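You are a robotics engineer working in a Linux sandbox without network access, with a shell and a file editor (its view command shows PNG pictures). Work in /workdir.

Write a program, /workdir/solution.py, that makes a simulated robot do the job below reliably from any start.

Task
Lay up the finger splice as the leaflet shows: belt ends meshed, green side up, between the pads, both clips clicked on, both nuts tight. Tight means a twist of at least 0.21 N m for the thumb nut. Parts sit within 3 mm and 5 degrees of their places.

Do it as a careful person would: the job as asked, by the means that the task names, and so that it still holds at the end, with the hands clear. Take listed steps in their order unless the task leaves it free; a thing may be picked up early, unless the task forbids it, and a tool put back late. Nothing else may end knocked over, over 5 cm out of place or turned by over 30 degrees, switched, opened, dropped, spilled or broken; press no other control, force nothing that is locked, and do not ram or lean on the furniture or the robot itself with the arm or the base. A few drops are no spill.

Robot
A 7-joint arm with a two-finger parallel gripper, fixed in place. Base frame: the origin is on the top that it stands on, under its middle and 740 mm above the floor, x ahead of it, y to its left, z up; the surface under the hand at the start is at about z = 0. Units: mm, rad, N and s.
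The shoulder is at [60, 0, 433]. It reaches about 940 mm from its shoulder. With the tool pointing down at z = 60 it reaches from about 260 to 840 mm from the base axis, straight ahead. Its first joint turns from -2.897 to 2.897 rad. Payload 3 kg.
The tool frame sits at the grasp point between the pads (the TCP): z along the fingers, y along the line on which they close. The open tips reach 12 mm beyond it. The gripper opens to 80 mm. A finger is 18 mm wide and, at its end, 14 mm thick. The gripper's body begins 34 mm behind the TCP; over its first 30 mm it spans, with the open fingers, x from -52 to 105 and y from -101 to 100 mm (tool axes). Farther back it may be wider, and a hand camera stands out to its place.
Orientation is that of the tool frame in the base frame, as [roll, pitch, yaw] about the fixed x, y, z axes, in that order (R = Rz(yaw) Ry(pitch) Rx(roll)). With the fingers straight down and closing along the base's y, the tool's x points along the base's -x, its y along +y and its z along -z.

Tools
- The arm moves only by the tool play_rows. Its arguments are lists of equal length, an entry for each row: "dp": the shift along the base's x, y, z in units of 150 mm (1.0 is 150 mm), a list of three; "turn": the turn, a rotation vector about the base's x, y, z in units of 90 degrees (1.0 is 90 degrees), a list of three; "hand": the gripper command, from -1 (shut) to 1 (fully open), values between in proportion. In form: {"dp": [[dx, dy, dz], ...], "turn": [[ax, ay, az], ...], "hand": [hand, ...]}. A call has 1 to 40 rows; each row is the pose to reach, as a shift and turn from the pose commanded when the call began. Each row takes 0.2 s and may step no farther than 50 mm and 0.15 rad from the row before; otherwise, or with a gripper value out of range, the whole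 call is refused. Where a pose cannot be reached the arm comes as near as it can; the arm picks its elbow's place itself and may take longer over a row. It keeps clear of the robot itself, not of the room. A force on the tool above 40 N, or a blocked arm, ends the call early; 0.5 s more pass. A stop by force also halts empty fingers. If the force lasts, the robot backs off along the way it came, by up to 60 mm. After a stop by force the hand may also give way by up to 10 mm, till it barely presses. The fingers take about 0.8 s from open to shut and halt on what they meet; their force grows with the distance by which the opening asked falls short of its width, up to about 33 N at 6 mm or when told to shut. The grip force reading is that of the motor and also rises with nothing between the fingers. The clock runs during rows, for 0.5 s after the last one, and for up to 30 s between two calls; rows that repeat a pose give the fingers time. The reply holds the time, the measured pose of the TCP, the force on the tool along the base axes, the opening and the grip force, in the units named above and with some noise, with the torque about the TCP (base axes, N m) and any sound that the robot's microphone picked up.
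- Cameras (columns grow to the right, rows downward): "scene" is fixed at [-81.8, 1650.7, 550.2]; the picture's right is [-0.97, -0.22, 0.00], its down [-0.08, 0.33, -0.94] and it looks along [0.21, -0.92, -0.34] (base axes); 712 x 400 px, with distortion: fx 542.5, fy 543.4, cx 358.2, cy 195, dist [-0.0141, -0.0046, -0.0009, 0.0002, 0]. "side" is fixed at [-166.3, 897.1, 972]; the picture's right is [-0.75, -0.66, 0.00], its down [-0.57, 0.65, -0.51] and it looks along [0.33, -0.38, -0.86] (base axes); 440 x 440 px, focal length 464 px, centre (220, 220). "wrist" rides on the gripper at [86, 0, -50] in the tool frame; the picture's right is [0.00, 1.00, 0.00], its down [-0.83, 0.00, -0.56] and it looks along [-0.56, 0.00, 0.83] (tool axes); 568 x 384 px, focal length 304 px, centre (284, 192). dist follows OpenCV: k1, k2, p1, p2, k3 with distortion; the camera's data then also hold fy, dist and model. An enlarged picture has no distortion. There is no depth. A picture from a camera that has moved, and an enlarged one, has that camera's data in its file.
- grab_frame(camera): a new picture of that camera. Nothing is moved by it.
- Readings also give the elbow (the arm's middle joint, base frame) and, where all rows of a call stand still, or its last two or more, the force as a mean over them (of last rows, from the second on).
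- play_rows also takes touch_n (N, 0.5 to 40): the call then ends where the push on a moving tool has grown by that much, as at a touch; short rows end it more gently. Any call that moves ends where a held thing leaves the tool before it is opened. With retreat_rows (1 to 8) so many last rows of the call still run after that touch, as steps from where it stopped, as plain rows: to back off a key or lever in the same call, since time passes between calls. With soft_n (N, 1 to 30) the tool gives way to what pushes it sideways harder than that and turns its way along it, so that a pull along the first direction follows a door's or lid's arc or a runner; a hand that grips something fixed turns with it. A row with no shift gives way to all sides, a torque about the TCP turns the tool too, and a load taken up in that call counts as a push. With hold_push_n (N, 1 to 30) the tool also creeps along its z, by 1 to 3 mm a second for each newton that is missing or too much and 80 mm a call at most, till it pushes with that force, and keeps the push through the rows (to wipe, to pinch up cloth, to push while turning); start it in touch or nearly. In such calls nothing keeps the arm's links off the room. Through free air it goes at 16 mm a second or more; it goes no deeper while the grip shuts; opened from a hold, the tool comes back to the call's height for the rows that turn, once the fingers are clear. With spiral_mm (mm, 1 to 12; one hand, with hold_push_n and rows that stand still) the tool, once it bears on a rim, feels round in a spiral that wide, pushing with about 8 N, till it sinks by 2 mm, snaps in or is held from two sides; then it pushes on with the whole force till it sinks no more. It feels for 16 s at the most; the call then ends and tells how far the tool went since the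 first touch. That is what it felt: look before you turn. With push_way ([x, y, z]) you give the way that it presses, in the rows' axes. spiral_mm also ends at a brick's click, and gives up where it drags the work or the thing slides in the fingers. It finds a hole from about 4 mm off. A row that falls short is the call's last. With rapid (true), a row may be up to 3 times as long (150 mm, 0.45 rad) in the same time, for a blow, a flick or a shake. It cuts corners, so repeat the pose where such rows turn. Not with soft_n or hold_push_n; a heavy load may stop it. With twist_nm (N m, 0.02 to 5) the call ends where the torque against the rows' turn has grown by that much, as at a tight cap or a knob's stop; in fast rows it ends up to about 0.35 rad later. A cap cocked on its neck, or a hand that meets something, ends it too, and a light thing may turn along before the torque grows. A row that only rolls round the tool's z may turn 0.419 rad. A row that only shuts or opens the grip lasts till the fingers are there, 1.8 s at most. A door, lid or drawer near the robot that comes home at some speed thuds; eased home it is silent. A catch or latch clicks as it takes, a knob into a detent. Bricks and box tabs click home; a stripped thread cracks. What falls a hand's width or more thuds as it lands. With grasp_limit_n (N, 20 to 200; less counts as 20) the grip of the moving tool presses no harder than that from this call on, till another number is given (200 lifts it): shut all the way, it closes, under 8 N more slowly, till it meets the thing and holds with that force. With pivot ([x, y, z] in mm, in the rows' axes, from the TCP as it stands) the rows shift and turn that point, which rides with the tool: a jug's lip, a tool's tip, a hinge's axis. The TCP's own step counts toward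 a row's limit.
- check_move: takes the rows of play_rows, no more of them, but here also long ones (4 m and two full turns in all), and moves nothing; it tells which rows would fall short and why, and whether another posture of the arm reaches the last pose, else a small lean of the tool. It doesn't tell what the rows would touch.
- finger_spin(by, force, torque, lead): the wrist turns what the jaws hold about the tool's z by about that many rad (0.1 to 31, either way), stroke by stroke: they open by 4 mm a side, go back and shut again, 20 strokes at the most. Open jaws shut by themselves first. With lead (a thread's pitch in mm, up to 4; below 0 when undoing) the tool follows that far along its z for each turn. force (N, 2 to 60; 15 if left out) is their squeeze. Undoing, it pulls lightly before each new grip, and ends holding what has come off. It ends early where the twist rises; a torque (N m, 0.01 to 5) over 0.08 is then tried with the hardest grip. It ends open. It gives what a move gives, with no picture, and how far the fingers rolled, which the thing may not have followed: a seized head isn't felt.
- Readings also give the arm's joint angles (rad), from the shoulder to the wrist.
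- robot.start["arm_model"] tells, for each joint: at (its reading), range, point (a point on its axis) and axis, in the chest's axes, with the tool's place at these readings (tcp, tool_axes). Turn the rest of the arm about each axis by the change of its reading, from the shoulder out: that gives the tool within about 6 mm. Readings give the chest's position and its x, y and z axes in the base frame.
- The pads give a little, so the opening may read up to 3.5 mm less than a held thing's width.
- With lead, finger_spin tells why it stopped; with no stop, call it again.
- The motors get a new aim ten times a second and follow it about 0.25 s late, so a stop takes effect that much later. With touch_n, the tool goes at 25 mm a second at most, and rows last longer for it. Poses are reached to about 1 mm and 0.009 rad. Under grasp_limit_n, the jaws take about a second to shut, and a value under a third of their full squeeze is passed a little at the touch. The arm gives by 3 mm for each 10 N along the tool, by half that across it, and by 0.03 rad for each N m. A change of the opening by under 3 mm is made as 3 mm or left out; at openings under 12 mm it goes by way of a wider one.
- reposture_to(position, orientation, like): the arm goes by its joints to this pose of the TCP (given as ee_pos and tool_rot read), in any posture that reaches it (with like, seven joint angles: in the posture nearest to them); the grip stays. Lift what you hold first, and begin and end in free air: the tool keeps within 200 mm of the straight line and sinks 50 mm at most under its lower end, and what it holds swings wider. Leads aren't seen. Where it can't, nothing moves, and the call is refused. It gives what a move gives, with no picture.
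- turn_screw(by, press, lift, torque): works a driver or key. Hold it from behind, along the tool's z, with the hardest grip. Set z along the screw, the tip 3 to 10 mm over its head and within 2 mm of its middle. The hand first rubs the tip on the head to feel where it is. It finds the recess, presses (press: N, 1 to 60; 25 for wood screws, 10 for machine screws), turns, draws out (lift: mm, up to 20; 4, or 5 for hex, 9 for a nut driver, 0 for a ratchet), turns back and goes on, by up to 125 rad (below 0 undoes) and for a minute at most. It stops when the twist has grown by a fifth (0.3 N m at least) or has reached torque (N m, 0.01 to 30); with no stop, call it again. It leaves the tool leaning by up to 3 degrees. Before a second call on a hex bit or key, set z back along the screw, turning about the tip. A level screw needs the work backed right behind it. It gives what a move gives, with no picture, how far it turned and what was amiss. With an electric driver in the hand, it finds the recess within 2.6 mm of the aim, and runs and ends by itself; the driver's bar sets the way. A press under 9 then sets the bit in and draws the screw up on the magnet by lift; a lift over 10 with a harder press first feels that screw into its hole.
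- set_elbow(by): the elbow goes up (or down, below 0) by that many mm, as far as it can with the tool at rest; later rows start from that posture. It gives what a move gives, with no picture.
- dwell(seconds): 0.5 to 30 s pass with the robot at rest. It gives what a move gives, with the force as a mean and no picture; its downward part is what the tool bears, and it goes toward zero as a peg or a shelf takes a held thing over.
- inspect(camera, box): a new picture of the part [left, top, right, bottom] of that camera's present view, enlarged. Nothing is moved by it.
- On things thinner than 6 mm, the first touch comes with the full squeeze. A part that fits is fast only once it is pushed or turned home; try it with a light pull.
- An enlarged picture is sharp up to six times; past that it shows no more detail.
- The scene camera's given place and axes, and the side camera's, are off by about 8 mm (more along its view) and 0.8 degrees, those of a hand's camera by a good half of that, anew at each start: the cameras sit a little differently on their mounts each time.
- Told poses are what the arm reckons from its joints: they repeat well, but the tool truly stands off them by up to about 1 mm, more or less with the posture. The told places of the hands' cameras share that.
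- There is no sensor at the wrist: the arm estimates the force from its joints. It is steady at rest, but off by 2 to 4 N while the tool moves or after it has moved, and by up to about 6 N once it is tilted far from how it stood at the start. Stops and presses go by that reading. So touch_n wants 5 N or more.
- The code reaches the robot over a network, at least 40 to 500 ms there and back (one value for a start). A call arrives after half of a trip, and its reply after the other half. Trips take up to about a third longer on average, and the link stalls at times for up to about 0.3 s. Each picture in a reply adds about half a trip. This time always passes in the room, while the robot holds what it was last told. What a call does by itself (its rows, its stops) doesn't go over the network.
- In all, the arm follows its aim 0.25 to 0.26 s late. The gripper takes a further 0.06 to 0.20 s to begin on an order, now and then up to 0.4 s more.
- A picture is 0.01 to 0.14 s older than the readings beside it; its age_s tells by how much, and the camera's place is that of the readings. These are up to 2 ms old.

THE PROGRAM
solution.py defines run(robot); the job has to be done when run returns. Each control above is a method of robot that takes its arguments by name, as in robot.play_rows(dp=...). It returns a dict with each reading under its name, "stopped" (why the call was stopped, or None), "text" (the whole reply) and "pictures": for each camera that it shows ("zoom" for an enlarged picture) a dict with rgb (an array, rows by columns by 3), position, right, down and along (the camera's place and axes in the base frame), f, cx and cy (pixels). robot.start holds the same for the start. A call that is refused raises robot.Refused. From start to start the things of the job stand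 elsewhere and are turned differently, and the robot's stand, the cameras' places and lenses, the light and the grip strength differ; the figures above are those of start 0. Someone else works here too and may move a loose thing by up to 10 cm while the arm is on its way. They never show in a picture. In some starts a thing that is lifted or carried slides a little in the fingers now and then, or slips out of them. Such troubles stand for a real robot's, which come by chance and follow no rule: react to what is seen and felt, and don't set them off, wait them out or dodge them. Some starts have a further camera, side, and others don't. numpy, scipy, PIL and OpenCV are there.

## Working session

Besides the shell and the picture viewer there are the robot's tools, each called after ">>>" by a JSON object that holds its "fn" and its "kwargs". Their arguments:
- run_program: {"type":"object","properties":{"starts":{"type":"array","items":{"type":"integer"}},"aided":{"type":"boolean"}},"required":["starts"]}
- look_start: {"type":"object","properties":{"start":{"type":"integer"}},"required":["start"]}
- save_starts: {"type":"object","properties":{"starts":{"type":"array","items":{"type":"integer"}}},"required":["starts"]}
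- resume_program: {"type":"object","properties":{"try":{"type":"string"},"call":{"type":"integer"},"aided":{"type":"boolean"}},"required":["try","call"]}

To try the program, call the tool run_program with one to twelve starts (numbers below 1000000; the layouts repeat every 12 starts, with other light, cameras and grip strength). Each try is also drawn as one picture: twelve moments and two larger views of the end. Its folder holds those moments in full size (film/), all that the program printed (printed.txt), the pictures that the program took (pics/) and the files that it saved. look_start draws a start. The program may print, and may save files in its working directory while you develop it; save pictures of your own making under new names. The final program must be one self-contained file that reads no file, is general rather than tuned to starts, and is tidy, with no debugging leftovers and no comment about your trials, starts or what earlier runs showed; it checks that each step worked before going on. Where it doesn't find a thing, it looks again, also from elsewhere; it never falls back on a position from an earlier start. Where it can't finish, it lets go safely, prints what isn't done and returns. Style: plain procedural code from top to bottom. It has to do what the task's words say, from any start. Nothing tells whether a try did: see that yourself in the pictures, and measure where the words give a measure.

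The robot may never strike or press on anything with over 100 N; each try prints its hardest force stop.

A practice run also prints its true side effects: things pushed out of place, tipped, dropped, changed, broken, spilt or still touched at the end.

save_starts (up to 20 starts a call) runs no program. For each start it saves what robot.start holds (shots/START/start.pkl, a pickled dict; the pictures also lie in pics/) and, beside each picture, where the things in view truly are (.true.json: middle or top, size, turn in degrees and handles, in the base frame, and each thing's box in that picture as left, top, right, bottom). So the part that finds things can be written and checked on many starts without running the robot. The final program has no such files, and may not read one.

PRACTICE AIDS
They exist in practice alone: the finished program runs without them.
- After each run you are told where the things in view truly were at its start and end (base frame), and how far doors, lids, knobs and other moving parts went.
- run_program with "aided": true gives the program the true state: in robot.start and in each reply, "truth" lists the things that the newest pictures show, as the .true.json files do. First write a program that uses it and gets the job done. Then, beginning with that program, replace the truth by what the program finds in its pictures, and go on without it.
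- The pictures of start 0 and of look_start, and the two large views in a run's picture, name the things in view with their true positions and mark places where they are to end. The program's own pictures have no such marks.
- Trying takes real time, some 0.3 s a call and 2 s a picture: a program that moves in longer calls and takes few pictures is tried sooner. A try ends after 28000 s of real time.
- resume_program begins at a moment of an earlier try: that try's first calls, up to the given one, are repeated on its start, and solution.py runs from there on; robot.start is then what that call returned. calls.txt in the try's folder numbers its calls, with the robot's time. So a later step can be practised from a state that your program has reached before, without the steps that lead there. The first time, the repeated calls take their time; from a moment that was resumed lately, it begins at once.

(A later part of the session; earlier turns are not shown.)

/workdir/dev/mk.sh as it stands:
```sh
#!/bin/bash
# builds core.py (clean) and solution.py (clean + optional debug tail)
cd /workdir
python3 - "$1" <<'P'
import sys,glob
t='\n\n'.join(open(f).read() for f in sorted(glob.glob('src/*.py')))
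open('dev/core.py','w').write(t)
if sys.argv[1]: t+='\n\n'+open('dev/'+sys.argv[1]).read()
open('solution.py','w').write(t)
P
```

```bash
cd /workdir; cat src/e_plan.py
```

```text
# ---------------------------------------------------------------- choosing a grasp

# Where the fingers may take a part: the point between the pads, the part's axis along which they close,
# the width there, and a cost. Grips that cost 10 or more only serve to move a part, not to lay it in.
GRIPS = {
    'pad': [*(((0, y, 0), 0, 56, abs(y) / 5) for y in (0, -9, 9)),
            *(((x, 0, 0), 1, 40, 10 + abs(x) / 10) for x in (0, -16, 16))],
    'belt': [*(((x, 0, 0), 1, 40, abs(x + 6) / 20) for x in (-6, 9, 23, -25)),
             *(((x, 0, 0), 1, 40, 12) for x in (38, -62))],
    'clip': [((0, 0, 9.5), 1, 34, 0), ((0, 0, 11.5), 1, 34, 1), ((0, 0, 13.5), 1, 34, 12),
             ((0, 0, -4), 1, 72, 13), ((0, 0, 7.5), 0, 18, 10),
             *(((0, y, 0), 2, 29, 10 + abs(y) / 10) for y in (0, -9, 9)),
             *(((0, y, -4), 2, 9, 13) for y in (-29, 29)),
             *(((0, y, -4), 0, 17.4, 13) for y in (-29, 29))],
    'plate': [*(((0, y, 0), 0, 50, abs(y) / 8) for y in (0, -18, 18)),
              *(((0, y, 0), 0, 50, 12) for y in (-40, 40))],
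    'nut': [((0, 0, 3), 1, 29.5, 0), ((0, 0, 7), 1, 29.5, 11)],
}
# The turns that leave a part looking the same.
SYMMETRIES = {
    'pad': [turn(x=x, z=z) for x in (0, 180) for z in (0, 180)],
    'belt': [turn()],
    'clip': [turn(z=z) for z in (0, 180)],
    'plate': [turn(x=x, z=z) for x in (0, 180) for z in (0, 180)],
    'nut': [turn(z=z) for z in range(0, 360, 30)],
}
# How far the finger tips stay above a part's underside, and the most the hand may lean when it lays the part in.
TIP_HEIGHT = {'pad': 4.5, 'belt': -3.5, 'clip': 2.0, 'plate': 2.5, 'nut': 3.5}
LEAN = {'pad': 12, 'belt': 22, 'clip': 12, 'plate': 12, 'nut': 3}
# The turn that rights a fallen part; a flat one is only turned past its tipping point, and settles when let go.
RIGHTING_TURN = {'pad': 55, 'belt': 120, 'clip': 90, 'plate': 55, 'nut': 90}
PITCHES = (0, 5, 10, 15, 20, 25, 30, 33, -5, -10, -20, -30, -38, -45, -52, -55)
STAND_OFF = 95.0


def lean(pose):
    """By how many degrees the pose's z is off the vertical."""
    return np.degrees(np.arccos(min(1.0, abs(pose[2, 2]))))


def grasps(kind, pose, twist=None):
    """All ways to take a part as it lies, as dicts.

    With a twist they are rough ones: the fingers close level, and so many degrees askew to the part's sides.
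    """
    rough = twist is not None
    pose = levelled(kind, pose) if rough else pose
    upright = np.abs(pose[2, :3]).argmax()
    down = -pose[:3, upright] * np.sign(pose[2, upright])
    depths = carry(pose, SHAPES[kind]['corners']) @ down
    tip_heights = [max(TIP_HEIGHT[kind], (1.2 if kind == 'belt' else 2.0) - underside(kind, pose))]
    tip_heights += [min(tip_heights[0] + 5, np.ptp(depths) - 3.6)] if underside(kind, pose) > 3 else []
    spins = SYMMETRIES[kind] if kind == 'nut' else (turn(), -turn())
    result = []
    for (point, axis, width, cost), spin, tip_height in itertools.product(GRIPS[kind], spins, tip_heights):
        closing = turn(z=twist or 0) @ pose[:3, :3] @ spin[:, axis]
        for pitch in PITCHES if abs(closing @ down) < 0.3 else ():
            across = np.cross(closing, down) / norm(np.cross(closing, down))
            axes = np.c_[across, closing, np.cross(across, closing)] @ turn(y=-pitch)
            place = carry(pose, point) - 4.5 * axes[:, 2]
            tips = carry(frame(place, axes), [(-9, 0, 12), (9, 0, 12)])
            tool = frame(place - down * max(0, (tips @ down).max() - depths.max() + tip_height), axes)
            effort = abs(pitch) / 12 + rough + abs(twist or 0) / 5 + tip_height - tip_heights[0] + strain(tool)
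            result.append(dict(tool=tool, pose=pose, width=width, twist=twist, rough=rough, final=cost < 10,
                               cost=cost + effort))
    return result


def way_out(tool):
    """The poses by which a gripped part is lifted off and drawn back along the fingers."""
    return [raised(tool, 8), raised(backed(tool, min(STAND_OFF, 50 / abs(tool[2, 2]))), 8)]


def roomy_opening(grasp, own, things, spares=(22, 14, 8, 5)):
    """The widest of a few openings with which the hand can come down on its own part and leave again, or None."""
    tools = [backed(grasp['tool'], back) for back in (0, 15, 40, STAND_OFF)] + way_out(grasp['tool'])
    for spare in (40, 30, 20) if grasp['rough'] else spares:
        opening = min(80, round(grasp['width']) + spare)
        if gap((hand_shape(opening - 3 if grasp['rough'] else round(grasp['width']) + 3), grasp['tool']), own) < 0.3:
            break
        if all(is_clear((hand_shape(opening), tool), things, min(1.5, spare / 8)) for tool in tools):
            return opening if wrist_is_clear(wrist_poses(grasp['tool'])[:1], things) else None
    return None


def seated_tools(cell, kind, seat, held, width, margin):
    """The tool poses that put a part, held so, in its seat without the hand meeting anything; easiest first."""
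    tools = [cell['jig'] @ seat @ frame(axes=symmetry) @ inv(held) for symmetry in SYMMETRIES[kind]]
    tools = sorted((tool for tool in tools if tool[2, 2] < 0 and lean(tool) < LEAN[kind] and strain(tool) < np.inf),
                   key=lambda tool: strain(tool) + wind_up(tool) / 200)
    hand = hand_shape(round(width) + 2)
    return (tool for tool in tools if is_clear((hand, tool), fixtures(cell), margin))


def is_bare(cell, place):
    """Whether the pictures show bare bench around this place."""
    ring = place + lathe(0, 0, [(20, 0), (45, 0), (70, 0)], 12)
    for view in cell['views']:
        pixels = project(view, ring)
        if in_picture(view, pixels).all():
            colours = sample(view['rgb'], pixels[None])[0] / cell['white']
            if np.mean((colours.min(1) > 0.55) & (np.ptp(colours, axis=1) < 0.12)) > 0.95:
                return True
    return False


def spare_places(cell):
    """Places on the bench beside the jig where a part can be set down and taken anew."""
    places = [carry(cell['jig'], (x, y, 0)) * (1, 1, 0) for y in (185, 145, -150) for x in (20, 90, -50, 160, -120)]
    return [place for place in places if 370 < norm(place[:2] - SHOULDER[:2]) < 700 and is_bare(cell, place)]


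def resting_tools(cell, part, held, width, axes):
    """Tool poses that set a held part down on a spare place, turned so but for its yaw; easiest first.

    Where the hand would meet the bench first, the part may be let go a little above it.
    """
    kind = part['kind']
    things = surroundings(cell, part)
    resting = [frame((0, 0, -underside(kind, frame(axes=axes))), turn(z=yaw) @ axes) for yaw in range(0, 360, 30)]
    hand = hand_shape(min(80, round(width) + 14))
    drop = max(0, 1.1 - carry(resting[0] @ inv(held), hand['corners'])[:, 2].min())
    for place in cell['spare'] if drop < (1.5 if kind == 'clip' else 9) else ():
        poses = [raised(frame(place), drop) @ pose for pose in resting]
        for pose in sorted(poses, key=lambda pose: wind_up(pose @ inv(held)))[:8]:
            tool = pose @ inv(held)
            if strain(tool) < 1 and is_clear((SHAPES[kind], raised(pose, 2)), things, 28):
                hand_is_clear = all(is_clear((hand, backed(tool, back)), things, 8) for back in (0, 35, 70))
                if hand_is_clear and wrist_is_clear(wrist_poses(tool), things):
                    yield tool


def ways_to_rest(kind, pose, tool):
    """How a part taken with this tool pose may be set on the bench: its axes turned to right it, and as it lies."""
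    axes = levelled(kind, pose)[:3, :3]
    closing = axes @ pose[:3, :3].T @ tool[:3, 1] * (1, 1, 0)
    uprightness = abs if kind in ('pad', 'plate') else float
    swing = closing / norm(closing) * np.radians(RIGHTING_TURN[kind])
    turned = [Rotation.from_rotvec(way * swing).as_matrix() @ axes for way in (1, -1)]
    return [way for way in turned if uprightness(way[2, 2]) > uprightness(axes[2, 2]) + 0.7], [axes]


def useful_grasps(cell, part, seat, aims):
    """Grasps with room for the hand that serve these aims: to 'seat' the part, to 'right' it or to 'move' it nearer."""
    kind, pose = part['kind'], part['pose']
    options = grasps(kind, pose)
    for aim in aims:
        if aim == 'move':
            options += [grasp for twist in (0, -15, 15, -30, 30) for grasp in grasps(kind, pose, twist)]
        options = [grasp for grasp in options if grasp['cost'] < np.inf]
        for grasp in sorted(options, key=lambda grasp: grasp['cost'] + 10 * (grasp['final'] and aim != 'seat')):
            held = inv(grasp['tool']) @ grasp['pose']
            if aim == 'seat':
                goals = seated_tools(cell, kind, seat, held, grasp['width'], 0.3) if grasp['final'] else ()
            else:
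                ways = ways_to_rest(kind, grasp['pose'], grasp['tool'])[aim == 'move']
                goals = (tool for axes in ways for tool in resting_tools(cell, part, held, grasp['width'], axes))
            if 'opening' not in grasp and any(True for _ in goals):
                grasp['opening'] = roomy_opening(grasp, (SHAPES[kind], pose), surroundings(cell, part))
                if grasp['opening']:
                    yield dict(grasp, final=aim == 'seat')


def next_effort(cell, kind, pose, seat):
    """About how hard it would be to go on with a part that lay so."""
    options = useful_grasps(cell, dict(kind=kind, pose=pose), seat, ('seat', 'right'))
    return next((round(grasp['cost']) + 30 * (not grasp['final']) for grasp in options), np.inf)


def choose_grasp(cell, part, seat, tried):
    """The best useful grasp that is in reach and has not failed before, or None."""
    for grasp in itertools.islice(useful_grasps(cell, part, seat, ('seat', 'right', 'move')), 60):
        tool = grasp['tool']
        if all(apart(tool, other) > 4 for other in tried) and in_reach(cell, backed(tool, STAND_OFF), backed(tool, -4)):
            return grasp
    return None


def ways_to_slide(cell, part):
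    """Pairs of tool poses between which the shut fingers, pressing on a part, slide it to where it can be grasped."""
    kind, pose, things = part['kind'], part['pose'], surroundings(cell, part)
    top = np.r_[pose[:2, 3], carry(pose, SHAPES[kind]['corners'])[:, 2].max()]
    presses = [backed(frame(top, heading(yaw, pitch)), 12) for yaw in range(0, 360, 30) for pitch in (0, -25, 25)]
    presses.sort(key=lambda tool: strain(tool) + lean(tool) / 10)
    for length, way in itertools.product((25, 50, 80), range(0, 360, 30)):
        shifts = [frame(turn(z=way) @ (far, 0, 0)) for far in range(length, 0, -10)]
        if all(is_clear((SHAPES[kind], raised(shift @ pose, 2.5)), things, 0.5) for shift in shifts):
            later = sorted(grasps(kind, shifts[1] @ pose), key=lambda grasp: grasp['cost'])[:10]
            if any(roomy_opening(grasp, (SHAPES[kind], grasp['pose']), things, (14,))
                   for grasp in later if grasp['cost'] < np.inf):
                clear = (tool for tool in presses
                         if all(is_clear((hand_shape(0), shift @ tool), things, 4) for shift in shifts))
                yield from ((tool, shifts[0] @ tool) for tool in itertools.islice(clear, 3))
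```

```bash
cd /workdir; cat src/f_job.py
```

```text
# ---------------------------------------------------------------- keeping track of the parts

def forget(cell, part):
    cell['loose'] = [other for other in cell['loose'] if other is not part]


def same_way(kind, pose, like):
    """Of the poses that look the same, the one that is turned most like this other one."""
    if kind == 'nut':
        return pose @ frame(axes=turn(z=bearing(inv(pose) @ like[:, 0])))
    poses = [pose @ frame(axes=symmetry) for symmetry in SYMMETRIES[kind]]
    return min(poses, key=lambda same: norm(offset(same, like)[3:]))


def search(cell, kind):
    """Looks for a loose part of this kind from high up, from one place after another."""
    middle = polar(cell['jig'])[1]
    rise(cell)
    for azimuth, radius, pitch in ((0, 270, -17), (-45, 270, -17), (22, 400, -12), (-22, 400, -12), (45, 270, -17),
                                   (-90, 270, -22), (90, 270, -22), (0, 330, -35), (-55, 330, -35)):
        list_parts(cell, kind, [high_view(cell, np.clip(middle + azimuth, -105, 105), radius, pitch)])
        if any(part['kind'] == kind for part in cell['loose']):
            return
    raise RuntimeError(f'no {kind} was found')


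def find_near(cell, kind, place, seat):
    """Looks from two sides for a part that lies anyhow near this place. Gives the part, or None."""
    tidy_arm(cell)
    set_opening(cell, 0)
    target = np.r_[place[:2], 25]
    guesses = [raised(cell['jig'] @ seat, height) for height in (0, 7, 16, 25)]
    for away, pitch, yaw in itertools.product((270, 380), (-18, 5), (0, 90, 180, -90)):
        middle = aimed_at(cell, target, bearing(target - SHOULDER) + yaw, pitch, away)
        tools = [middle @ frame((0, side, 0)) for side in (-90, 90)]
        if all(strain(tool) < 2 and is_clear((hand_shape(0), tool), fixtures(cell), 15) for tool in tools):
            views = [look(cell) for tool in tools if travel(cell, tool)]
            if len(views) < 2:
                continue
            pose = spot_anyhow(cell, views, kind, guesses)
            if pose is None and kind == 'belt':
                pose = spot_anyhow(cell, views, 'upturned belt', [])
            if pose is not None:
                return dict(kind=kind, pose=same_way(kind, pose, frame(axes=turn(y=90))), views=views)
            if away > 300:
                break
    return None


def look_again(cell, part):
    """Finds the part anew from close by. Tells whether it is in sight; if so, its pose is brought up to date."""
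    kind, view = part['kind'], look(cell)
    if 'views' in part:
        others = surroundings(cell, part)
        pose, _ = fit_anyhow(kind, part['pose'], part['views'] + [view], others)
        if fit(SHAPES[kind], pose, [view], (0.5, 0.5, 0.5, 0.01, 0.01, 0.01), (2, 2), others)[1] > 0.45:
            part['pose'] = same_way(kind, pose, part['pose'])
            return True
        if is_on_jig(cell, part):
            return False
        del part['views']
    found = [pose for _, pose in spot_parts(cell, view, kind, [part['pose']])]
    found.sort(key=lambda pose: norm(pose[:2, 3] - part['pose'][:2, 3]))
    others = [other for other in cell['loose'] if other['kind'] == kind and other is not part]
    if not found:
        return False
    for other, pose in zip(others, found[1:]):
        other['pose'] = pose
    if len(found) == 1 and others and norm(found[0][:2, 3] - others[0]['pose'][:2, 3]) < 20:
        forget(cell, others[0])
    part['pose'] = same_way(kind, found[0], part['pose'])
    return True


def is_on_jig(cell, part):
    return gap((SHAPES[part['kind']], part['pose']), (JIG, cell['jig'])) < 30 and part['pose'][2, 3] > 18


def off_seat(cell, part, seat):
    """How far a part is beside its seat, and how far it stands above it at the most."""
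    kind, goal = part['kind'], cell['jig'] @ seat
    pose = same_way(kind, part['pose'], goal)
    errors = carry(pose, SHAPES[kind]['corners']) - carry(goal, SHAPES[kind]['corners'])
    beside = norm(errors[:, :2].mean(0)) if kind == 'nut' else norm(errors[:, :2], axis=1).max()
    return beside, np.abs(errors[:, 2]).max()


# ---------------------------------------------------------------- taking a part

def slide_free(cell, part):
    """Presses lightly on a part that is hemmed in, and slides it out."""
    set_opening(cell, 0)
    for start, end in itertools.islice(ways_to_slide(cell, part), 20):
        if in_reach(cell, raised(start, 60), end) and travel(cell, raised(start, 60)):
            move(cell, [raised(start, 12)], 16)
            if not move(cell, [raised(start, -12)], 2.5, touch_n=7):
                sunk = cell['aim'][2, 3] - start[2, 3] - 2.5
                move(cell, [raised(start, sunk)], 2.5)
                move(cell, [raised(end, sunk)], 5, touch_n=16)
                part['pose'] = frame(end[:3, 3] - start[:3, 3]) @ part['pose']
            move(cell, [raised(cell['aim'], 60)], 12)
            return


def approach(cell, part, seat, tried):
    """Brings the open hand in front of the part, and follows it if it lies otherwise than thought. Gives the grasp."""
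    tidy_arm(cell)
    for attempt in range(5):
        set_opening(cell, 80)
        grasp = choose_grasp(cell, part, seat, tried)
        if grasp is None:
            if tidy_arm(cell):
                continue
            if 'views' in part:
                slide_free(cell, part)
            return None
        if not travel(cell, backed(grasp['tool'], STAND_OFF)):
            tried.append(grasp['tool'])
            continue
        if not look_again(cell, part):
            return None
        anew = min(grasps(part['kind'], part['pose'], grasp['twist']), default=None,
                   key=lambda other: apart(other['tool'], grasp['tool']))
        if anew and anew['width'] == grasp['width'] and apart(anew['tool'], grasp['tool']) < 3 + attempt:
            return dict(grasp, tool=anew['tool'], pose=anew['pose'])
    return None


def grip(cell, part, grasp):
    """Closes in on the part and grips it. Tells whether it is between the fingers."""
    tool = grasp['tool']
    set_opening(cell, grasp['opening'])
    if move(cell, [backed(tool, 60), backed(tool, 24)], 20):
        move(cell, [tool], 4, touch_n=10)
    if apart(cell['tool'], tool) < 2.5:
        work_fingers(cell, 0)
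        least, most = (EMPTY, grasp['opening'] - 4) if grasp['rough'] else (grasp['width'] - 5, grasp['width'] + 3)
        if least < cell['opening'] < most:
            cell['held'] = dict(kind=part['kind'], pose=inv(cell['tool']) @ grasp['pose'], width=grasp['width'],
                                origin=tool)
            forget(cell, part)
            return True
        work_fingers(cell, grasp['opening'])
    move(cell, [backed(cell['aim'], 70)], 15)
    return False


def check_hold(cell, view):
    """Measures how the part sits between the fingers. Tells whether it was seen there."""
    held, tool = cell['held'], view['tool']
    model = SQUEEZED_PAD[held['width']] if held['kind'] == 'pad' else SHAPES[held['kind']]
    best, best_support = fit(model, tool @ held['pose'], [view], (1, 1, 0.15, 0.005, 0.003, 0.02), (6, 4, 2, 2),
                             axes=tool[:3, :3])
    # It counts as having slid only where that fits clearly better.
    best_support += 0.1
    for sink, swing in ((0, 0), (4, 0), (-3, 0), (8, 0), (0, 15), (0, -15), (4, 15), (4, -15), (3, 35), (3, -35)):
        slipped = raised(tool @ frame(axes=turn(y=swing)) @ held['pose'], -sink)
        pose, support = fit(model, slipped, [view], (3, 1, 2, 0.02, 0.1, 0.02), (9, 6, 4, 2, 2), axes=tool[:3, :3])
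        if support > best_support:
            best, best_support = pose, support
        if best_support > 0.85:
            break
    if best_support > 0.65:
        held['pose'] = inv(tool) @ best
    return best_support > 0.65


def let_go(cell, opening):
    """Opens the fingers so far and backs away from the part."""
    cell['held'] = None
    work_fingers(cell, opening)
    move(cell, [backed(cell['aim'], 25), backed(cell['aim'], 70)], 12)


def first_in_reach(cell, tools, height):
    """The first of these tool poses that can be reached from so far above, if need be in another posture; or None."""
    for _ in range(2):
        for tool in tools:
            if in_reach(cell, raised(tool, height), tool):
                return tool
        if not (tools and tidy_arm(cell)):
            break
    return None


def set_down(cell, seat):
    """Sets the held part down so that it can be taken anew.

    It goes to a spare place, right side up if the grasp allows, or else back to where it was taken from.
    """
    held = cell['held']
    kind = held['kind']
    part = dict(kind=kind, pose=cell['tool'] @ held['pose'])
    tools = []
    for axes in itertools.chain(*ways_to_rest(kind, part['pose'], cell['tool'])):
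        options = list(itertools.islice(resting_tools(cell, part, held['pose'], held['width'], axes), 12))
        options.sort(key=lambda tool: next_effort(cell, kind, levelled(kind, tool @ held['pose']), seat))
        tools += options[:5]
    tool = first_in_reach(cell, tools + [held['origin']], 45)
    if tool is None or not travel(cell, raised(tool, 45)):
        raise RuntimeError(f'there is no place to set the {kind} down')
    if move(cell, [raised(tool, 15)], 15):
        depth = 15 if tool is held['origin'] else underside(kind, cell['aim'] @ held['pose'])
        floor = carry(cell['aim'], hand_shape(round(held['width']))['corners'])[:, 2].min()
        move(cell, [raised(cell['aim'], -min(depth, floor - 0.5))], 2.5, touch_n=7)
    cell['loose'].insert(0, dict(kind=kind, pose=levelled(kind, cell['tool'] @ held['pose'])))
    let_go(cell, cell['opening'] + 16)


# ---------------------------------------------------------------- laying a part in

# How high above its seat a part hovers, clear of the guides and pins that it has to pass.
HOVER = {'pad': 25.0, 'belt': 22.0, 'clip': 13.0, 'plate': 30.0, 'nut': 18.0}
# How high above its seat a part may stop and yet be in: a clip has still to be pressed home, a nut to be run down.
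PLAY = {'pad': 1.2, 'belt': 1.2, 'clip': 10.5, 'plate': 1.2, 'nut': 11.0}
THREAD_PITCH = 1.25


def local_jig(cell, view, others):
    """The jig's pose as this view shows it, which takes up the arm's own small errors here."""
    pose, support = fit(JIG, cell['jig'], [view], (1, 1, 1, 0.002, 0.002, 0.002), (4, 3, 2, 2), cell['laid'] + others)
    return pose if support > 0.4 else cell['jig']


def line_up(cell, seat, tool):
    """Brings the held part over its seat, seeing it and the jig in one picture. Gives the tool pose that seats it."""
    held = cell['held']
    kind = held['kind']
    goal = same_way(kind, cell['jig'] @ seat, tool @ held['pose'])
    seat = inv(cell['jig']) @ goal
    if not travel(cell, raised(tool, max(HOVER[kind], 80 - underside(kind, goal)))):
        return None
    for _ in range(4):
        if not move(cell, [raised(tool, HOVER[kind])], 5, touch_n=12):
            return None
        view = look(cell)
        if not check_hold(cell, view):
            return None
        jig = local_jig(cell, view, [(SHAPES[kind], view['tool'] @ held['pose'])])
        before, tool = tool, jig @ seat @ inv(held['pose'])
        if apart(tool, before) < 2.5:
            return tool
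        if next(seated_tools(cell, kind, seat, held['pose'], held['width'], -1.5), None) is None:
            return None
    return None


def lower(cell, tool, hover):
    """Lowers the held part gently till it touches. Gives how high above its seat it stopped."""
    move(cell, [raised(tool, hover), raised(tool, -1.0)], 2.0, touch_n=10)
    return cell['tool'][2, 3] - tool[2, 3]


def lay_in(cell, seat):
    """Lowers the held part into its seat. Gives how high above the seat it rests, or None if it won't go in."""
    held = cell['held']
    kind = held['kind']
    for aside in (0, 0.5, -0.5):
        options = seated_tools(cell, kind, seat, held['pose'], held['width'], -1.5)
        tool = first_in_reach(cell, list(itertools.islice(options, 3)), 55)
        tool = None if tool is None else line_up(cell, seat, tool)
        if tool is None:
            break
        height = lower(cell, frame(aside * cell['jig'][:3, 1]) @ tool, HOVER[kind])
        if height < PLAY[kind]:
            return height
        move(cell, [raised(tool, HOVER[kind])], 6)
    move(cell, [raised(cell['aim'], max(0, 80 - underside(kind, cell['aim'] @ held['pose'])))], 15)
    return None


def push(cell, force, **options):
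    """Presses along the fingers with this force for a moment. Gives the reply's text."""
    reply = note(cell, cell['robot'].play_rows(**as_rows(cell, [cell['aim']] * 10), hold_push_n=force, **options))
    cell['aim'] = cell['tool']
    return reply['text']


def press_clip(cell, height):
    """Pushes the clip down onto its pins, feeling for them if it stands on their tops. Tells whether it snapped on."""
    heard = cell['reply']['text'] + (push(cell, 15, spiral_mm=2) if height > 5 else '')
    for force in (15, 29):
        if 'snap' not in heard and 'click' not in heard:
            heard += push(cell, force)
    return 'snap' in heard or 'click' in heard


def resists_twist(cell):
    """Turns the nut on with the hardest grip. Tells whether that took more twist than the job asks for."""
    start = cell['aim']
    work_fingers(cell, 0)
    move(cell, [start @ frame(axes=turn(z=angle)) for angle in range(3, 25, 3)], twist_nm=0.25)
    resisted = 'torque grew' in str(cell['reply']['stopped'])
    move(cell, [start @ frame(axes=turn(z=angle)) for angle in (28, 32, 36, 40)])
    work_fingers(cell, 45)
    move(cell, [start])
    return resisted


def run_nut_down(cell, height):
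    """Spins the nut down its stud from this height and tightens it. Tells whether it came tight."""
    cell['held'], seated, wrist = None, raised(cell['tool'], -height), cell['reply']['joint angles'][6]
    to_go = 2 * np.pi * height / THREAD_PITCH
    for _ in range(8):
        reply = note(cell, cell['robot'].finger_spin(by=min(25, to_go + 5), force=20, torque=0.3, lead=THREAD_PITCH))
        cell['aim'] = cell['tool']
        to_go = max(0, to_go - reply.get('fingers rolled', 0))
        work_fingers(cell, 45)
        # The strokes leave the wrist anywhere in its range, and the hand creeps up on a nut that is tight.
        roll = np.degrees(wrist - reply['joint angles'][6])
        way_back = [cell['aim'] @ frame(axes=turn(z=roll * share)) for share in (1 / 3, 2 / 3)]
        move(cell, way_back + [raised(seated, to_go * THREAD_PITCH / (2 * np.pi))])
        if (to_go == 0 or reply['stopped']) and resists_twist(cell) and resists_twist(cell):
            return True
    return False


def is_seated(cell, kind, seat):
    """Whether one picture shows the part level in its seat."""
    model = SHAPES[kind]
    target = carry(cell['jig'] @ seat, (45 * (kind == 'belt'), 0, 0))
    tool = aimed_at(cell, target, bearing(-cell['aim'][:, 0]), 0, 185)
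    if strain(tool) < 3 and is_clear((hand_shape(round(cell['opening'])), tool), fixtures(cell), 8):
        move(cell, [tool], 25)
    view = look(cell)
    goal = local_jig(cell, view, [(model, cell['jig'] @ seat)]) @ seat
    level, level_support = fit(model, goal, [view], (2, 2, 0.05, 0.001, 0.001, 0.03), (5, 3, 2, 2), fixtures(cell))
    askew, askew_support = fit(model, goal, [view], (3, 3, 3, 0.1, 0.1, 0.05), (9, 6, 4, 3, 2), fixtures(cell))
    level_beside, _ = off_seat(cell, dict(kind=kind, pose=level), seat)
    beside, height = off_seat(cell, dict(kind=kind, pose=askew), seat)
    if height > 4.5 and askew_support > level_support + 0.1:
        return False
    return level_support > 0.55 and level_beside < 2.5 or askew_support > 0.75 and beside < 2.5


def take_home(cell, part, grasp, seat):
    """Takes the gripped part to its seat, makes it fast there and lets go. Tells whether it is fast.

    Where the grasp doesn't serve for that, or the part won't go in, it is set down for another grasp, which gives None.
    """
    kind = part['kind']
    beside, height = off_seat(cell, part, seat)
    if not (kind in ('clip', 'nut') and grasp['final'] and beside < 2.5 and height < PLAY[kind]):
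        move(cell, way_out(grasp['tool']), 12)
        height = lay_in(cell, seat) if grasp['final'] and check_hold(cell, look(cell)) else None
    if height is None:
        set_down(cell, seat)
        return None
    fast = press_clip(cell, height) if kind == 'clip' else run_nut_down(cell, height) if kind == 'nut' else True
    let_go(cell, grasp['width'] + (6 if kind == 'pad' else 12))
    return fast


def fit_part(cell, kind, seat):
    """Fetches a part of this kind and fits it. Whenever that goes amiss, it finds the part anew and starts over."""
    tried = []
    for _ in range(16):
        if not any(part['kind'] == kind for part in cell['loose']):
            search(cell, kind)
        part = next(part for part in cell['loose'] if part['kind'] == kind)
        grasp = approach(cell, part, seat, tried)
        fast, place = kind not in ('clip', 'nut'), part['pose'][:3, 3]
        if grasp is not None and grip(cell, part, grasp):
            try:
                made_fast = take_home(cell, part, grasp, seat)
                if made_fast is None:
                    continue
                if made_fast and is_seated(cell, kind, seat):
                    return
                fast, place = fast or made_fast, (cell['jig'] @ seat)[:3, 3]
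            except Slipped as slip:
                place = slip.args[0]
        else:
            tried = [] if grasp is None else tried + [grasp['tool']]
            forget(cell, part)
        part = find_near(cell, kind, place, seat)
        if part is not None:
            if fast and max(off_seat(cell, part, seat)) < 2.5:
                return
            cell['loose'].insert(len(cell['loose']) if grasp is None and not is_on_jig(cell, part) else 0, part)
    raise RuntimeError(f'the {kind} would not go in')


# ---------------------------------------------------------------- the job

# The leaflet's steps: a name, the kind of part, and its seat in the jig's frame.
STEPS = [
    ('lower pad', 'pad', frame((0, 0, 21))),
    ('left belt end', 'belt', frame((66, 0, 28.5), turn(z=180))),
    ('right belt end', 'belt', frame((-66, 0, 28.5))),
    ('right clip', 'clip', frame((-122, 0, 45.5))),
    ('left clip', 'clip', frame((122, 0, 45.5))),
    ('upper pad', 'pad', frame((0, 0, 36))),
    ('pressure plate', 'plate', frame((0, 0, 47))),
    ('back nut', 'nut', frame((0, -48, 62))),
    ('front nut', 'nut', frame((0, 48, 62))),
]


def withdraw(cell):
    """Lowers whatever is still held till it touches, lets go of it, and lifts the hand clear."""
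    if cell['held']:
        held, cell['held'] = cell['held'], None
        move(cell, [raised(cell['aim'], -underside(held['kind'], cell['aim'] @ held['pose']))], 5, touch_n=7)
        work_fingers(cell, 80)
    move(cell, [backed(cell['aim'], 40), raised(backed(cell['aim'], 40), 60)], 20)


def run(robot):
    cell = dict(robot=robot, hand=1.0, held=None, loose=[], laid=[], tall=[(STAND, np.eye(4))],
                wanted=[kind for _, kind, _ in STEPS])
    note(cell, robot.start)
    picture = robot.start['pictures']['wrist']
    cell['aim'] = cell['tool']
    camera = frame(picture['position'], np.c_[picture['right'], picture['down'], picture['along']])
    cell['mount'] = inv(cell['tool']) @ camera
    try:
        survey(cell)
        cell['spare'] = spare_places(cell)
        for _, kind, seat in STEPS:
            fit_part(cell, kind, seat)
            cell['laid'].append((SHAPES[kind], cell['jig'] @ seat))
            cell['wanted'].remove(kind)
        print('The splice is laid up.')
    except (RuntimeError, robot.Refused) as trouble:
        print(f'Stopped: {trouble}. Not done:', ', '.join(name for name, _, _ in STEPS[len(cell['laid']):]))
    withdraw(cell)
```

```bash
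cd /workdir; cat dev/tail.py; cut -c1-220 runs/050_start154/trace.txt | head -150
```

```text
import pickle, time, sys, traceback, warnings; warnings.filterwarnings("ignore", "Gimbal")
np.set_printoptions(precision=2, suppress=True, linewidth=220)
U = np.r_[1, 1, 1, 57.3, 57.3, 57.3]
DBG = dict(lines=[], log=[], t=0, cell=None, snaps=[])
def log(*a):
    s = ' '.join(f'{x:.2f}' if isinstance(x, float) else str(x) for x in a)
    s = ' | '.join(l for l in s.split('\n') if not l.startswith(('chest', 'elbow', 'joint', 'tool_rot', 'time')))
    DBG['lines'].append(f"[{len(DBG['log'])} {DBG['t']:.0f}s] " + s)
def pp(p):
    return None if p is None else f"{np.round(p[:3,3],1)}{np.round(Rotation.from_matrix(p[:3,:3]).as_euler('xyz',degrees=True),1)}"
class Rec:
    def __init__(self, robot):
        self.robot, self.start, self.Refused = robot, robot.start, robot.Refused
    def __getattr__(self, name):
        def call(**kw):
            try: r = getattr(self.robot, name)(**kw)
            except self.Refused as e:
                log('REFUSED', name, e); DBG['log'].append((name, kw, str(e))); raise
            DBG['log'].append((name, kw, r)); DBG['t'] = r.get('time', DBG['t'])
            if name == 'grab_frame' and DBG['cell']:
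                c = DBG['cell']; DBG['snaps'].append((len(DBG['log']), pickle.dumps(light(c))))
            extra = [l for l in r['text'].split('\n') if not l.startswith(('time', 'ee_pos', 'tool_rot', 'ft_', 'grip_', 'grasp_', 'joint', 'elbow', 'chest', 'taken', 'every row', 'mean force', 'stops so far'))]
            if r['stopped'] or extra: log('  !', name, ' / '.join(extra).replace('the force on the tool changed by as much as was asked; the commanded pose now lies on the row', 'TOUCH').replace("'s line, as far along as the tool got", '')[:300], r.get('ft_force', ''))
            return r
        return call
def light(c):
    names = {id(m): k for k, m in dict(SHAPES, STAND=STAND, LEAFLET=LEAFLET).items()}
    d = {k: v for k, v in c.items() if k not in ('robot', 'views', 'reply')}
    for k in ('tall', 'laid'): d[k] = [(names[id(m)], p) for m, p in d[k]]
    d['loose'] = [{k: v for k, v in p.items() if k != 'views'} for p in d['loose']]
    return d
def trace(name, show):
    f = globals()[name]
    def g(cell, *a, **k):
        DBG['cell'] = cell; t = time.process_time()
        r = f(cell, *a, **k)
        s = show(cell, r, *a)
        if s is not None: log(name, s, f'({time.process_time()-t:.1f}s)' if time.process_time() - t > 3 else '')
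        return r
    globals()[name] = g
trace('note', lambda c, r, *a: None)
trace('survey', lambda c, r: f"jig {pp(c['jig'])} mount {pp(c['mount'])} " + ' '.join(f"{p['kind']}{pp(p['pose'])}" for p in c['loose']))
trace('choose_grasp', lambda c, r, part, *a: f"{part['kind']} " + (f"polar {polar(r['tool'])*[1,1,1,57.3,57.3,1]} w {r['width']} open {r['opening']} cost {r['cost']:.1f} final {r['final']}" if r else 'None'))
trace('look_again', lambda c, r, part: f"{r} {pp(part['pose'])}")
trace('travel', lambda c, r, g: None if r else f"FAILED to {pp(g)} at {pp(c['tool'])}")
trace('grip', lambda c, r, *a: f"{r} opening {c['opening']} held {pp(c['held']['pose']) if c['held'] else ''}")
trace('check_hold', lambda c, r, v: f"{r} {pp(c['held']['pose'])} sup {fit(SQUEEZED_PAD[c['held']['width']] if c['held']['kind'] == 'pad' else SHAPES[c['held']['kind']], v['tool'] @ c['held']['pose'], [v], (.01,)*3+(1e-4,)*3, (2,))[1]:.2f}")
trace('lower', lambda c, r, t, h: f"{c['held']['kind']} {r:.1f} {offset(c['tool'], t) * U}")
trace('is_seated', lambda c, r, *a: f"{r}")
trace('tidy_arm', lambda c, r: 'done' if r else None)
trace('press_clip', lambda c, r, h: f"{r} z {c['tool'][2, 3]:.1f}")
trace('find_near', lambda c, r, k, p, s: f"{k} near {p} -> " + (f"{pp(r['pose'])} in jig {pp(inv(c['jig']) @ r['pose'])} off {np.array(off_seat(c, r, s))}" if r else 'None'))
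trace('set_down', lambda c, r, *a: pp(c['loose'][0]['pose']) if c['loose'] else '')
trace('resists_twist', lambda c, r: f'{r}')
trace('search', lambda c, r, k: k)
trace('fit_part', lambda c, r, k, s: f'=========== {k} done')
_fit_part = fit_part
def fit_part(cell, kind, seat):
    pickle.dump(light(cell), open(f"cell_{len(cell['laid'])}.pkl", 'wb'))
    log('STEP', len(cell['laid']), kind)
    return _fit_part(cell, kind, seat)
QUICK = False
if QUICK:
    def run_nut_down(cell, height):
        cell['held'] = None; return True
    _is_seated = is_seated
    def is_seated(cell, kind, seat): return kind == 'nut' or _is_seated(cell, kind, seat)
DROPS = False
if DROPS:
    # practice only: opens the fingers at a random moment of some carries
    _move, _grip = move, grip
    def grip(cell, part, grasp):
        r = _grip(cell, part, grasp)
        rng = DBG.setdefault('rng', np.random.default_rng(int(abs(cell['jig'][0, 3]) * 1000)))
        n = DBG.setdefault('drops', {}); k = len(cell['laid'])
        DBG['drop'] = rng.uniform(0, 1) if r and grasp['final'] and n.get(k, 0) < 1 else None
        return r
    def move(cell, keys, *a, **k):
        if cell['held'] and DBG.get('drop') is not None and not k and len(keys) > 2:
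            P = spaced([cell['aim']] + keys, 5)
            near = [i for i, p in enumerate(P) if norm(p[:2, 3] - P[-1][:2, 3]) < 150]
            if norm(P[-1][:2, 3] - cell['jig'][:2, 3]) < 140:
                i = near[int(DBG['drop'] * len(near))]; DBG['drop'] = None; DBG['drops'][len(cell['laid'])] = 1
                _move(cell, P[:i + 1][::-1][::8][::-1])
                w = cell['held']['width']; h, cell['held'] = cell['held'], None
                log('FORCED DROP at', pp(inv(cell['jig']) @ cell['tool'] @ h['pose']))
                work_fingers(cell, w + 20); work_fingers(cell, 0); cell['held'] = h
                return _move(cell, [cell['aim']])
        return _move(cell, keys, *a, **k)
RESUME = None
if RESUME:
    def survey(cell):
        c = pickle.load(open(RESUME, 'rb')); M = dict(SHAPES, STAND=STAND, LEAFLET=LEAFLET)
        for k in ('tall', 'laid'): c[k] = [(M[m], p) for m, p in c[k]]
        cell.update(c); cell['views'] = []
        STEPS[:] = STEPS[len(cell['laid']):]
    def spare_places(cell): return cell['spare']
real_run = run
def run(robot):
    try:
        real_run(Rec(robot))
    except Exception:
        log(traceback.format_exc()); print(traceback.format_exc()[-600:])
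    finally:
        open('trace.txt', 'w').write('\n'.join(DBG['lines']) + '\n')
        pickle.dump((robot.start, DBG['log'], DBG['snaps']), open('log.pkl', 'wb'))
trace('slide_free', lambda c, r, p: f"{pp(p['pose'])} tool {pp(c['tool'])}")
[25 48s] survey jig [480.5 155.2  -0.2][ 0.   0.  45.2] mount [ 85.3   1.1 -47.4][-34.7  -0.   89.8] pad[318.7 150.8   5. ][-0.  0. 12.] plate[520.9 -31.8   5.9][  0.    0.1 -64.4] pad[210.9 106.7   5. ][ 0.   0.  40.9] 
[25 48s] STEP 0 pad
[26 48s] choose_grasp pad polar [299.46  30.23  16.51  -0.     0.    71.77] w 56 open 78 cost 0.8 final True 
[28 66s] look_again True [318.3 152.6   5.2][ 0.  -0.  12.2] 
[31 72s] grip True opening 52.4 held [-0.2  0.2 12.1][-180.     0.1  -89.9] 
[33 75s] check_hold True [-0.5  0.2 12.1][-180.     0.1  -89.8] sup 1.00 
[35 77s] FORCED DROP at [-60.2  67.2  76.3][  0.1  -0.2 -18.2]
[42 90s] find_near pad near [390.6 159.6  88. ] -> [392.  171.5  14.6][-144.3   -0.4 -134.9] in jig [-50.8  74.2  14.7][-144.3   -0.4  179.8] off [95.35 18.79] 
[43 90s] choose_grasp pad polar [371.71  28.31  23.91 -34.32  -9.92 106.89] w 56 open 78 cost 0.0 final True 
[45 98s] look_again True [391.8 171.4  15. ][-145.    -0.5 -134.9] 
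[50 110s] grip False opening 77.8 held  
[52 115s] tidy_arm done 
[56 123s] find_near pad near [391.81 171.37  14.98] -> [362.5 243.    5.2][ 0.   0.  54.7] in jig [-20.8 145.5   5.3][-0.  -0.   9.4] off [151.81  15.67] 
[57 123s] choose_grasp pad polar [388.01  38.77  16.66   0.     0.   -74.12] w 56 open 78 cost 0.1 final True 
[59 131s] look_again True [362.8 243.7   4.6][-0.   0.  54.6] 
[62 138s] grip True opening 52.4 held [ 0.4 -0.1 11.8][-179.9    0.1   90.1] 
[64 140s] check_hold True [ 0.9  0.2 11. ][-179.8    0.1   90. ] sup 1.00 
[69 152s] check_hold True [ 0.9  0.2 11. ][-179.8    0.1   90. ] sup 0.93 
[70 156s]   ! play_rows stopped in row 15: TOUCH [2.0, -1.8, -0.4]
[70 156s] lower pad 0.5 [-0.12  0.2   0.51  0.15  0.07  0.04] 
[74 162s] is_seated True 
[74 162s] fit_part =========== pad done (6.4s)
[74 162s] STEP 1 belt
[75 162s] choose_grasp belt polar [735.34  36.06  22.53   0.01   0.01  19.64] w 40 open 62 cost 0.0 final True 
[77 167s] look_again True [652.2 428.1  16.5][   0.    -0.1 -124. ] 
[80 174s] grip True opening 39.1 held [ 6.3 -0.1  5.5][-180.     0.1    0.2] 
[82 176s] check_hold True [6.1 0.2 5.5][-179.9    0.1    0.2] sup 0.87 
[84 179s] FORCED DROP at [139.3  10.8  80.9][  -0.1   -0.  -176.9]
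[91 190s] find_near belt near [574.7 265.8  86. ] -> [516.6 297.9  17. ][-140.7    0.4 -135.1] in jig [126.7  74.8  17.2][-140.7    0.4  179.7] off [127.54  28.79] (3.4s)
[92 190s] choose_grasp belt polar [606.05  34.3   13.2   -0.    -0.    10.49] w 40 open 80 cost 13.0 final False 
[94 200s] look_again True [517.3 298.3  12.7][-148.3   -0.2 -134.7] 
[97 207s] grip True opening 4.7 held [62.4 -0.1 10.4][ 0.1  0.1 -0.1] 
[104 228s] set_down [363.1 300.2   2.2][180.    0.  -14.4] (6.1s)
[105 228s] choose_grasp belt polar [397.57  52.65  15.88 -23.02  -9.77 -67.01] w 40 open 62 cost 14.1 final False 
[108 238s] look_again True [656.9 493.7   2.5][   0.1    0.  -122.9] 
[109 238s] choose_grasp belt polar [831.28  40.82  16.33  10.62 -36.54 196.31] w 40 open 62 cost 17.4 final False (6.0s)
[112 256s] look_again True [593.1 472.6  16.5][ 0.   0.  56.2] 
[113 256s] choose_grasp belt polar [706.62  41.43  22.48   0.02   0.    14.79] w 40 open 62 cost 0.0 final True 
[116 265s] look_again True [591.3 469.7  16.5][   0.    -0.1 -123.9] 
[117 265s] choose_grasp belt polar [714.92  41.6   22.5   -0.02   0.05  14.48] w 40 open 62 cost 0.0 final True 
[119 268s] look_again True [591.  469.5  16.5][   0.    -0.1 -123.9] 
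[122 275s] grip True opening 39.1 held [6.2 0.  6.3][-179.9    0.1   -0.2] 
[124 277s] check_hold True [5.7 0.2 6.3][-179.9    0.1   -0.1] sup 0.89 
[128 285s] check_hold True [5.7 0.2 6.3][-179.9    0.1   -0.1] sup 0.88 
[129 289s] lower belt 0.5 [ 0.22 -0.03  0.49  0.03 -0.    0.03] 
[133 295s] is_seated True 
[133 295s] fit_part =========== belt done (22.9s)
[133 295s] STEP 2 belt
```

```bash
cd /workdir; sed -n '48,120p' runs/050_start154/trace.txt | cut -c1-250; ls runs/050_start154 runs/050_start154/film; cat dev/dbg.py; cat dev/craft.py
```

```text
[133 295s] STEP 2 belt
runs/050_start154:
calls.txt
cell_0.pkl
cell_1.pkl
cell_2.pkl
film
film.png
log.pkl
pics
printed.txt
solution.py
trace.txt

runs/050_start154/film:
00_0s.png
01_18s.png
02_38s.png
03_68s.png
04_87s.png
05_106s.png
06_131s.png
07_158s.png
08_187s.png
09_245s.png
10_293s.png
11_333s.png
import sys,glob,pickle,time; sys.path.insert(0,'/workdir/dev')
import core
from core import *
import cam
np.set_printoptions(precision=2,suppress=True,linewidth=200)
U=core.U=np.r_[1,1,1,57.3,57.3,57.3]
core.log=lambda *a:None
def pp(p): return None if p is None else f"{np.round(p[:3,3],1)}{np.round(Rotation.from_matrix(p[:3,:3]).as_euler('xyz',degrees=True),1)}"
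def load(run):
    st,log,snaps=pickle.load(open(glob.glob(f'/workdir/runs/{run}*/log.pkl')[0],'rb'))
    return st,log,dict(snaps)
def snap(L,n):
    st,log,snaps=L
    c=pickle.loads(snaps[n]);M=dict(SHAPES,STAND=STAND,LEAFLET=LEAFLET)
    for k in('tall','laid'): c[k]=[(M[m],p) for m,p in c[k]]
    return c,make_view(c,log[n-1][2]['pictures']['wrist'])
def draw(v,things,k=1,box=None,others=()):
    im=cv2.resize(v['rgb'].astype(np.uint8),None,fx=k,fy=k,interpolation=cv2.INTER_CUBIC)
    for m,p in things:
        for u in project(v,visible_edges(m,p,v,others)[0])*k: im[int(u[1]):int(u[1])+1+(k>2),int(u[0]):int(u[0])+1+(k>2)]=(0,0,255) if m is not JIG else (255,0,255)
    if box: im=im[int(box[1]*k):int(box[3]*k),int(box[0]*k):int(box[2]*k)]
    return im
def show(ims,n=2,scale=1): cam.montage(ims,'/workdir/pics/m.png',n,scale)
import sys; sys.path.insert(0,'/workdir/dev')
from dbg import *
import os
# craft.py RUN CALL KIND x y z rx ry rz : resume with that part first, one step only
run,n,kind=sys.argv[1],int(sys.argv[2]),sys.argv[3]; v=list(map(float,sys.argv[4:10]))
L=load(run); c=pickle.loads(L[2][n]); P=frame(v[:3],turn(*v[3:]))
c['loose']=[dict(kind=kind,pose=P)]+[p for p in c['loose'] if norm(p['pose'][:2,3]-P[:2,3])>15]; c['held']=None
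pickle.dump(c,open('/workdir/dev/craft.pkl','wb'))
os.system('cd /workdir; dev/mk.sh tail.py')
t=open('/workdir/solution.py').read().replace('RESUME = None',"RESUME = '/workdir/dev/craft.pkl'").replace('QUICK = False','QUICK = True').replace("STEPS[len(cell['laid']):]\n    def","STEPS[len(cell['laid']):][:1]\n    def")
open('/workdir/solution.py','w').write(t)
```

```bash
cd /workdir; sed -n '126,175p' src/b_vision.py
```

```text
    Gives the pose and the share of the visible edge points that the pictures bear out.
    """
    scaled = np.kron(np.eye(2), axes) / np.array(slack, float)
    guess, weight, support = pose, scaled @ scaled.T, 0.0
    for reach in reaches:
        rows = []
        for view in views:
            points, tangents = visible_edges(model, pose, view, others)
            if len(points):
                across, miss, strength = match_edges(view, points, tangents, reach)
                local = carry(inv(view['pose']), points)
                pull = np.c_[across, -(across * local[:, :2]).sum(1) / local[:, 2]] * view['f'] / local[:, 2:]
                pull = pull @ view['pose'][:3, :3].T
                rows.append(np.c_[pull, np.cross(points - pose[:3, 3], pull), miss, strength])
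        if sum(map(len, rows)) < 12:
            return pose, 0.0
        rows = np.concatenate(rows)
        effect, miss, strength = rows[:, :6], rows[:, 6], rows[:, 7]
        step = np.zeros(6)
        for _ in range(5):
            trust = np.clip((strength - 1.5) / 10, 0, 1) / (1 + ((miss - effect @ step) / (0.3 * reach)) ** 2) / reach
            step = np.linalg.solve(effect.T @ (effect * trust[:, None]) + weight,
                                   effect.T @ (miss * trust) - weight @ offset(pose, guess))
        pose = nudge(pose, step)
        support = np.mean((np.abs(miss - effect @ step) < 0.9) & (strength > 3))
    return pose, support


# ---------------------------------------------------------------- finding the jig and the leaflet

def bench_colour(views):
    pixels = np.concatenate([view['rgb'][:280].reshape(-1, 3) for view in views])
    return np.median(pixels[pixels.sum(1) > np.percentile(pixels.sum(1), 85)], axis=0)


def find_jig(views):
    """The dark foot with its two bright beds, matched in each view as if seen from straight above."""
    x, y = np.meshgrid(np.arange(-300, 1000, 4.0), np.arange(-900, 900, 4.0))
    grid = np.stack([x, y, np.full_like(x, 18)], -1)
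    patch = np.stack(np.meshgrid(np.arange(-200, 201, 4.0), np.arange(-200, 201, 4.0)), -1)
    best, best_support = None, 0.45
    for view in views:
        pixels = project(view, grid)
        plan = np.where(in_picture(view, pixels), sample(view['soft'].mean(2), pixels), np.float32(170))
        guesses = []
        for yaw in range(0, 180, 4):
            u, v = np.abs(patch @ turn(z=yaw)[:2, :2]).transpose(2, 0, 1)
            foot, beds = (u < 175) & (v < 66), (u > 46) & (u < 145) & (v < 14)
            dark, bright = foot & ~beds, (u < 190) & (v < 85) & ~foot | beds
```

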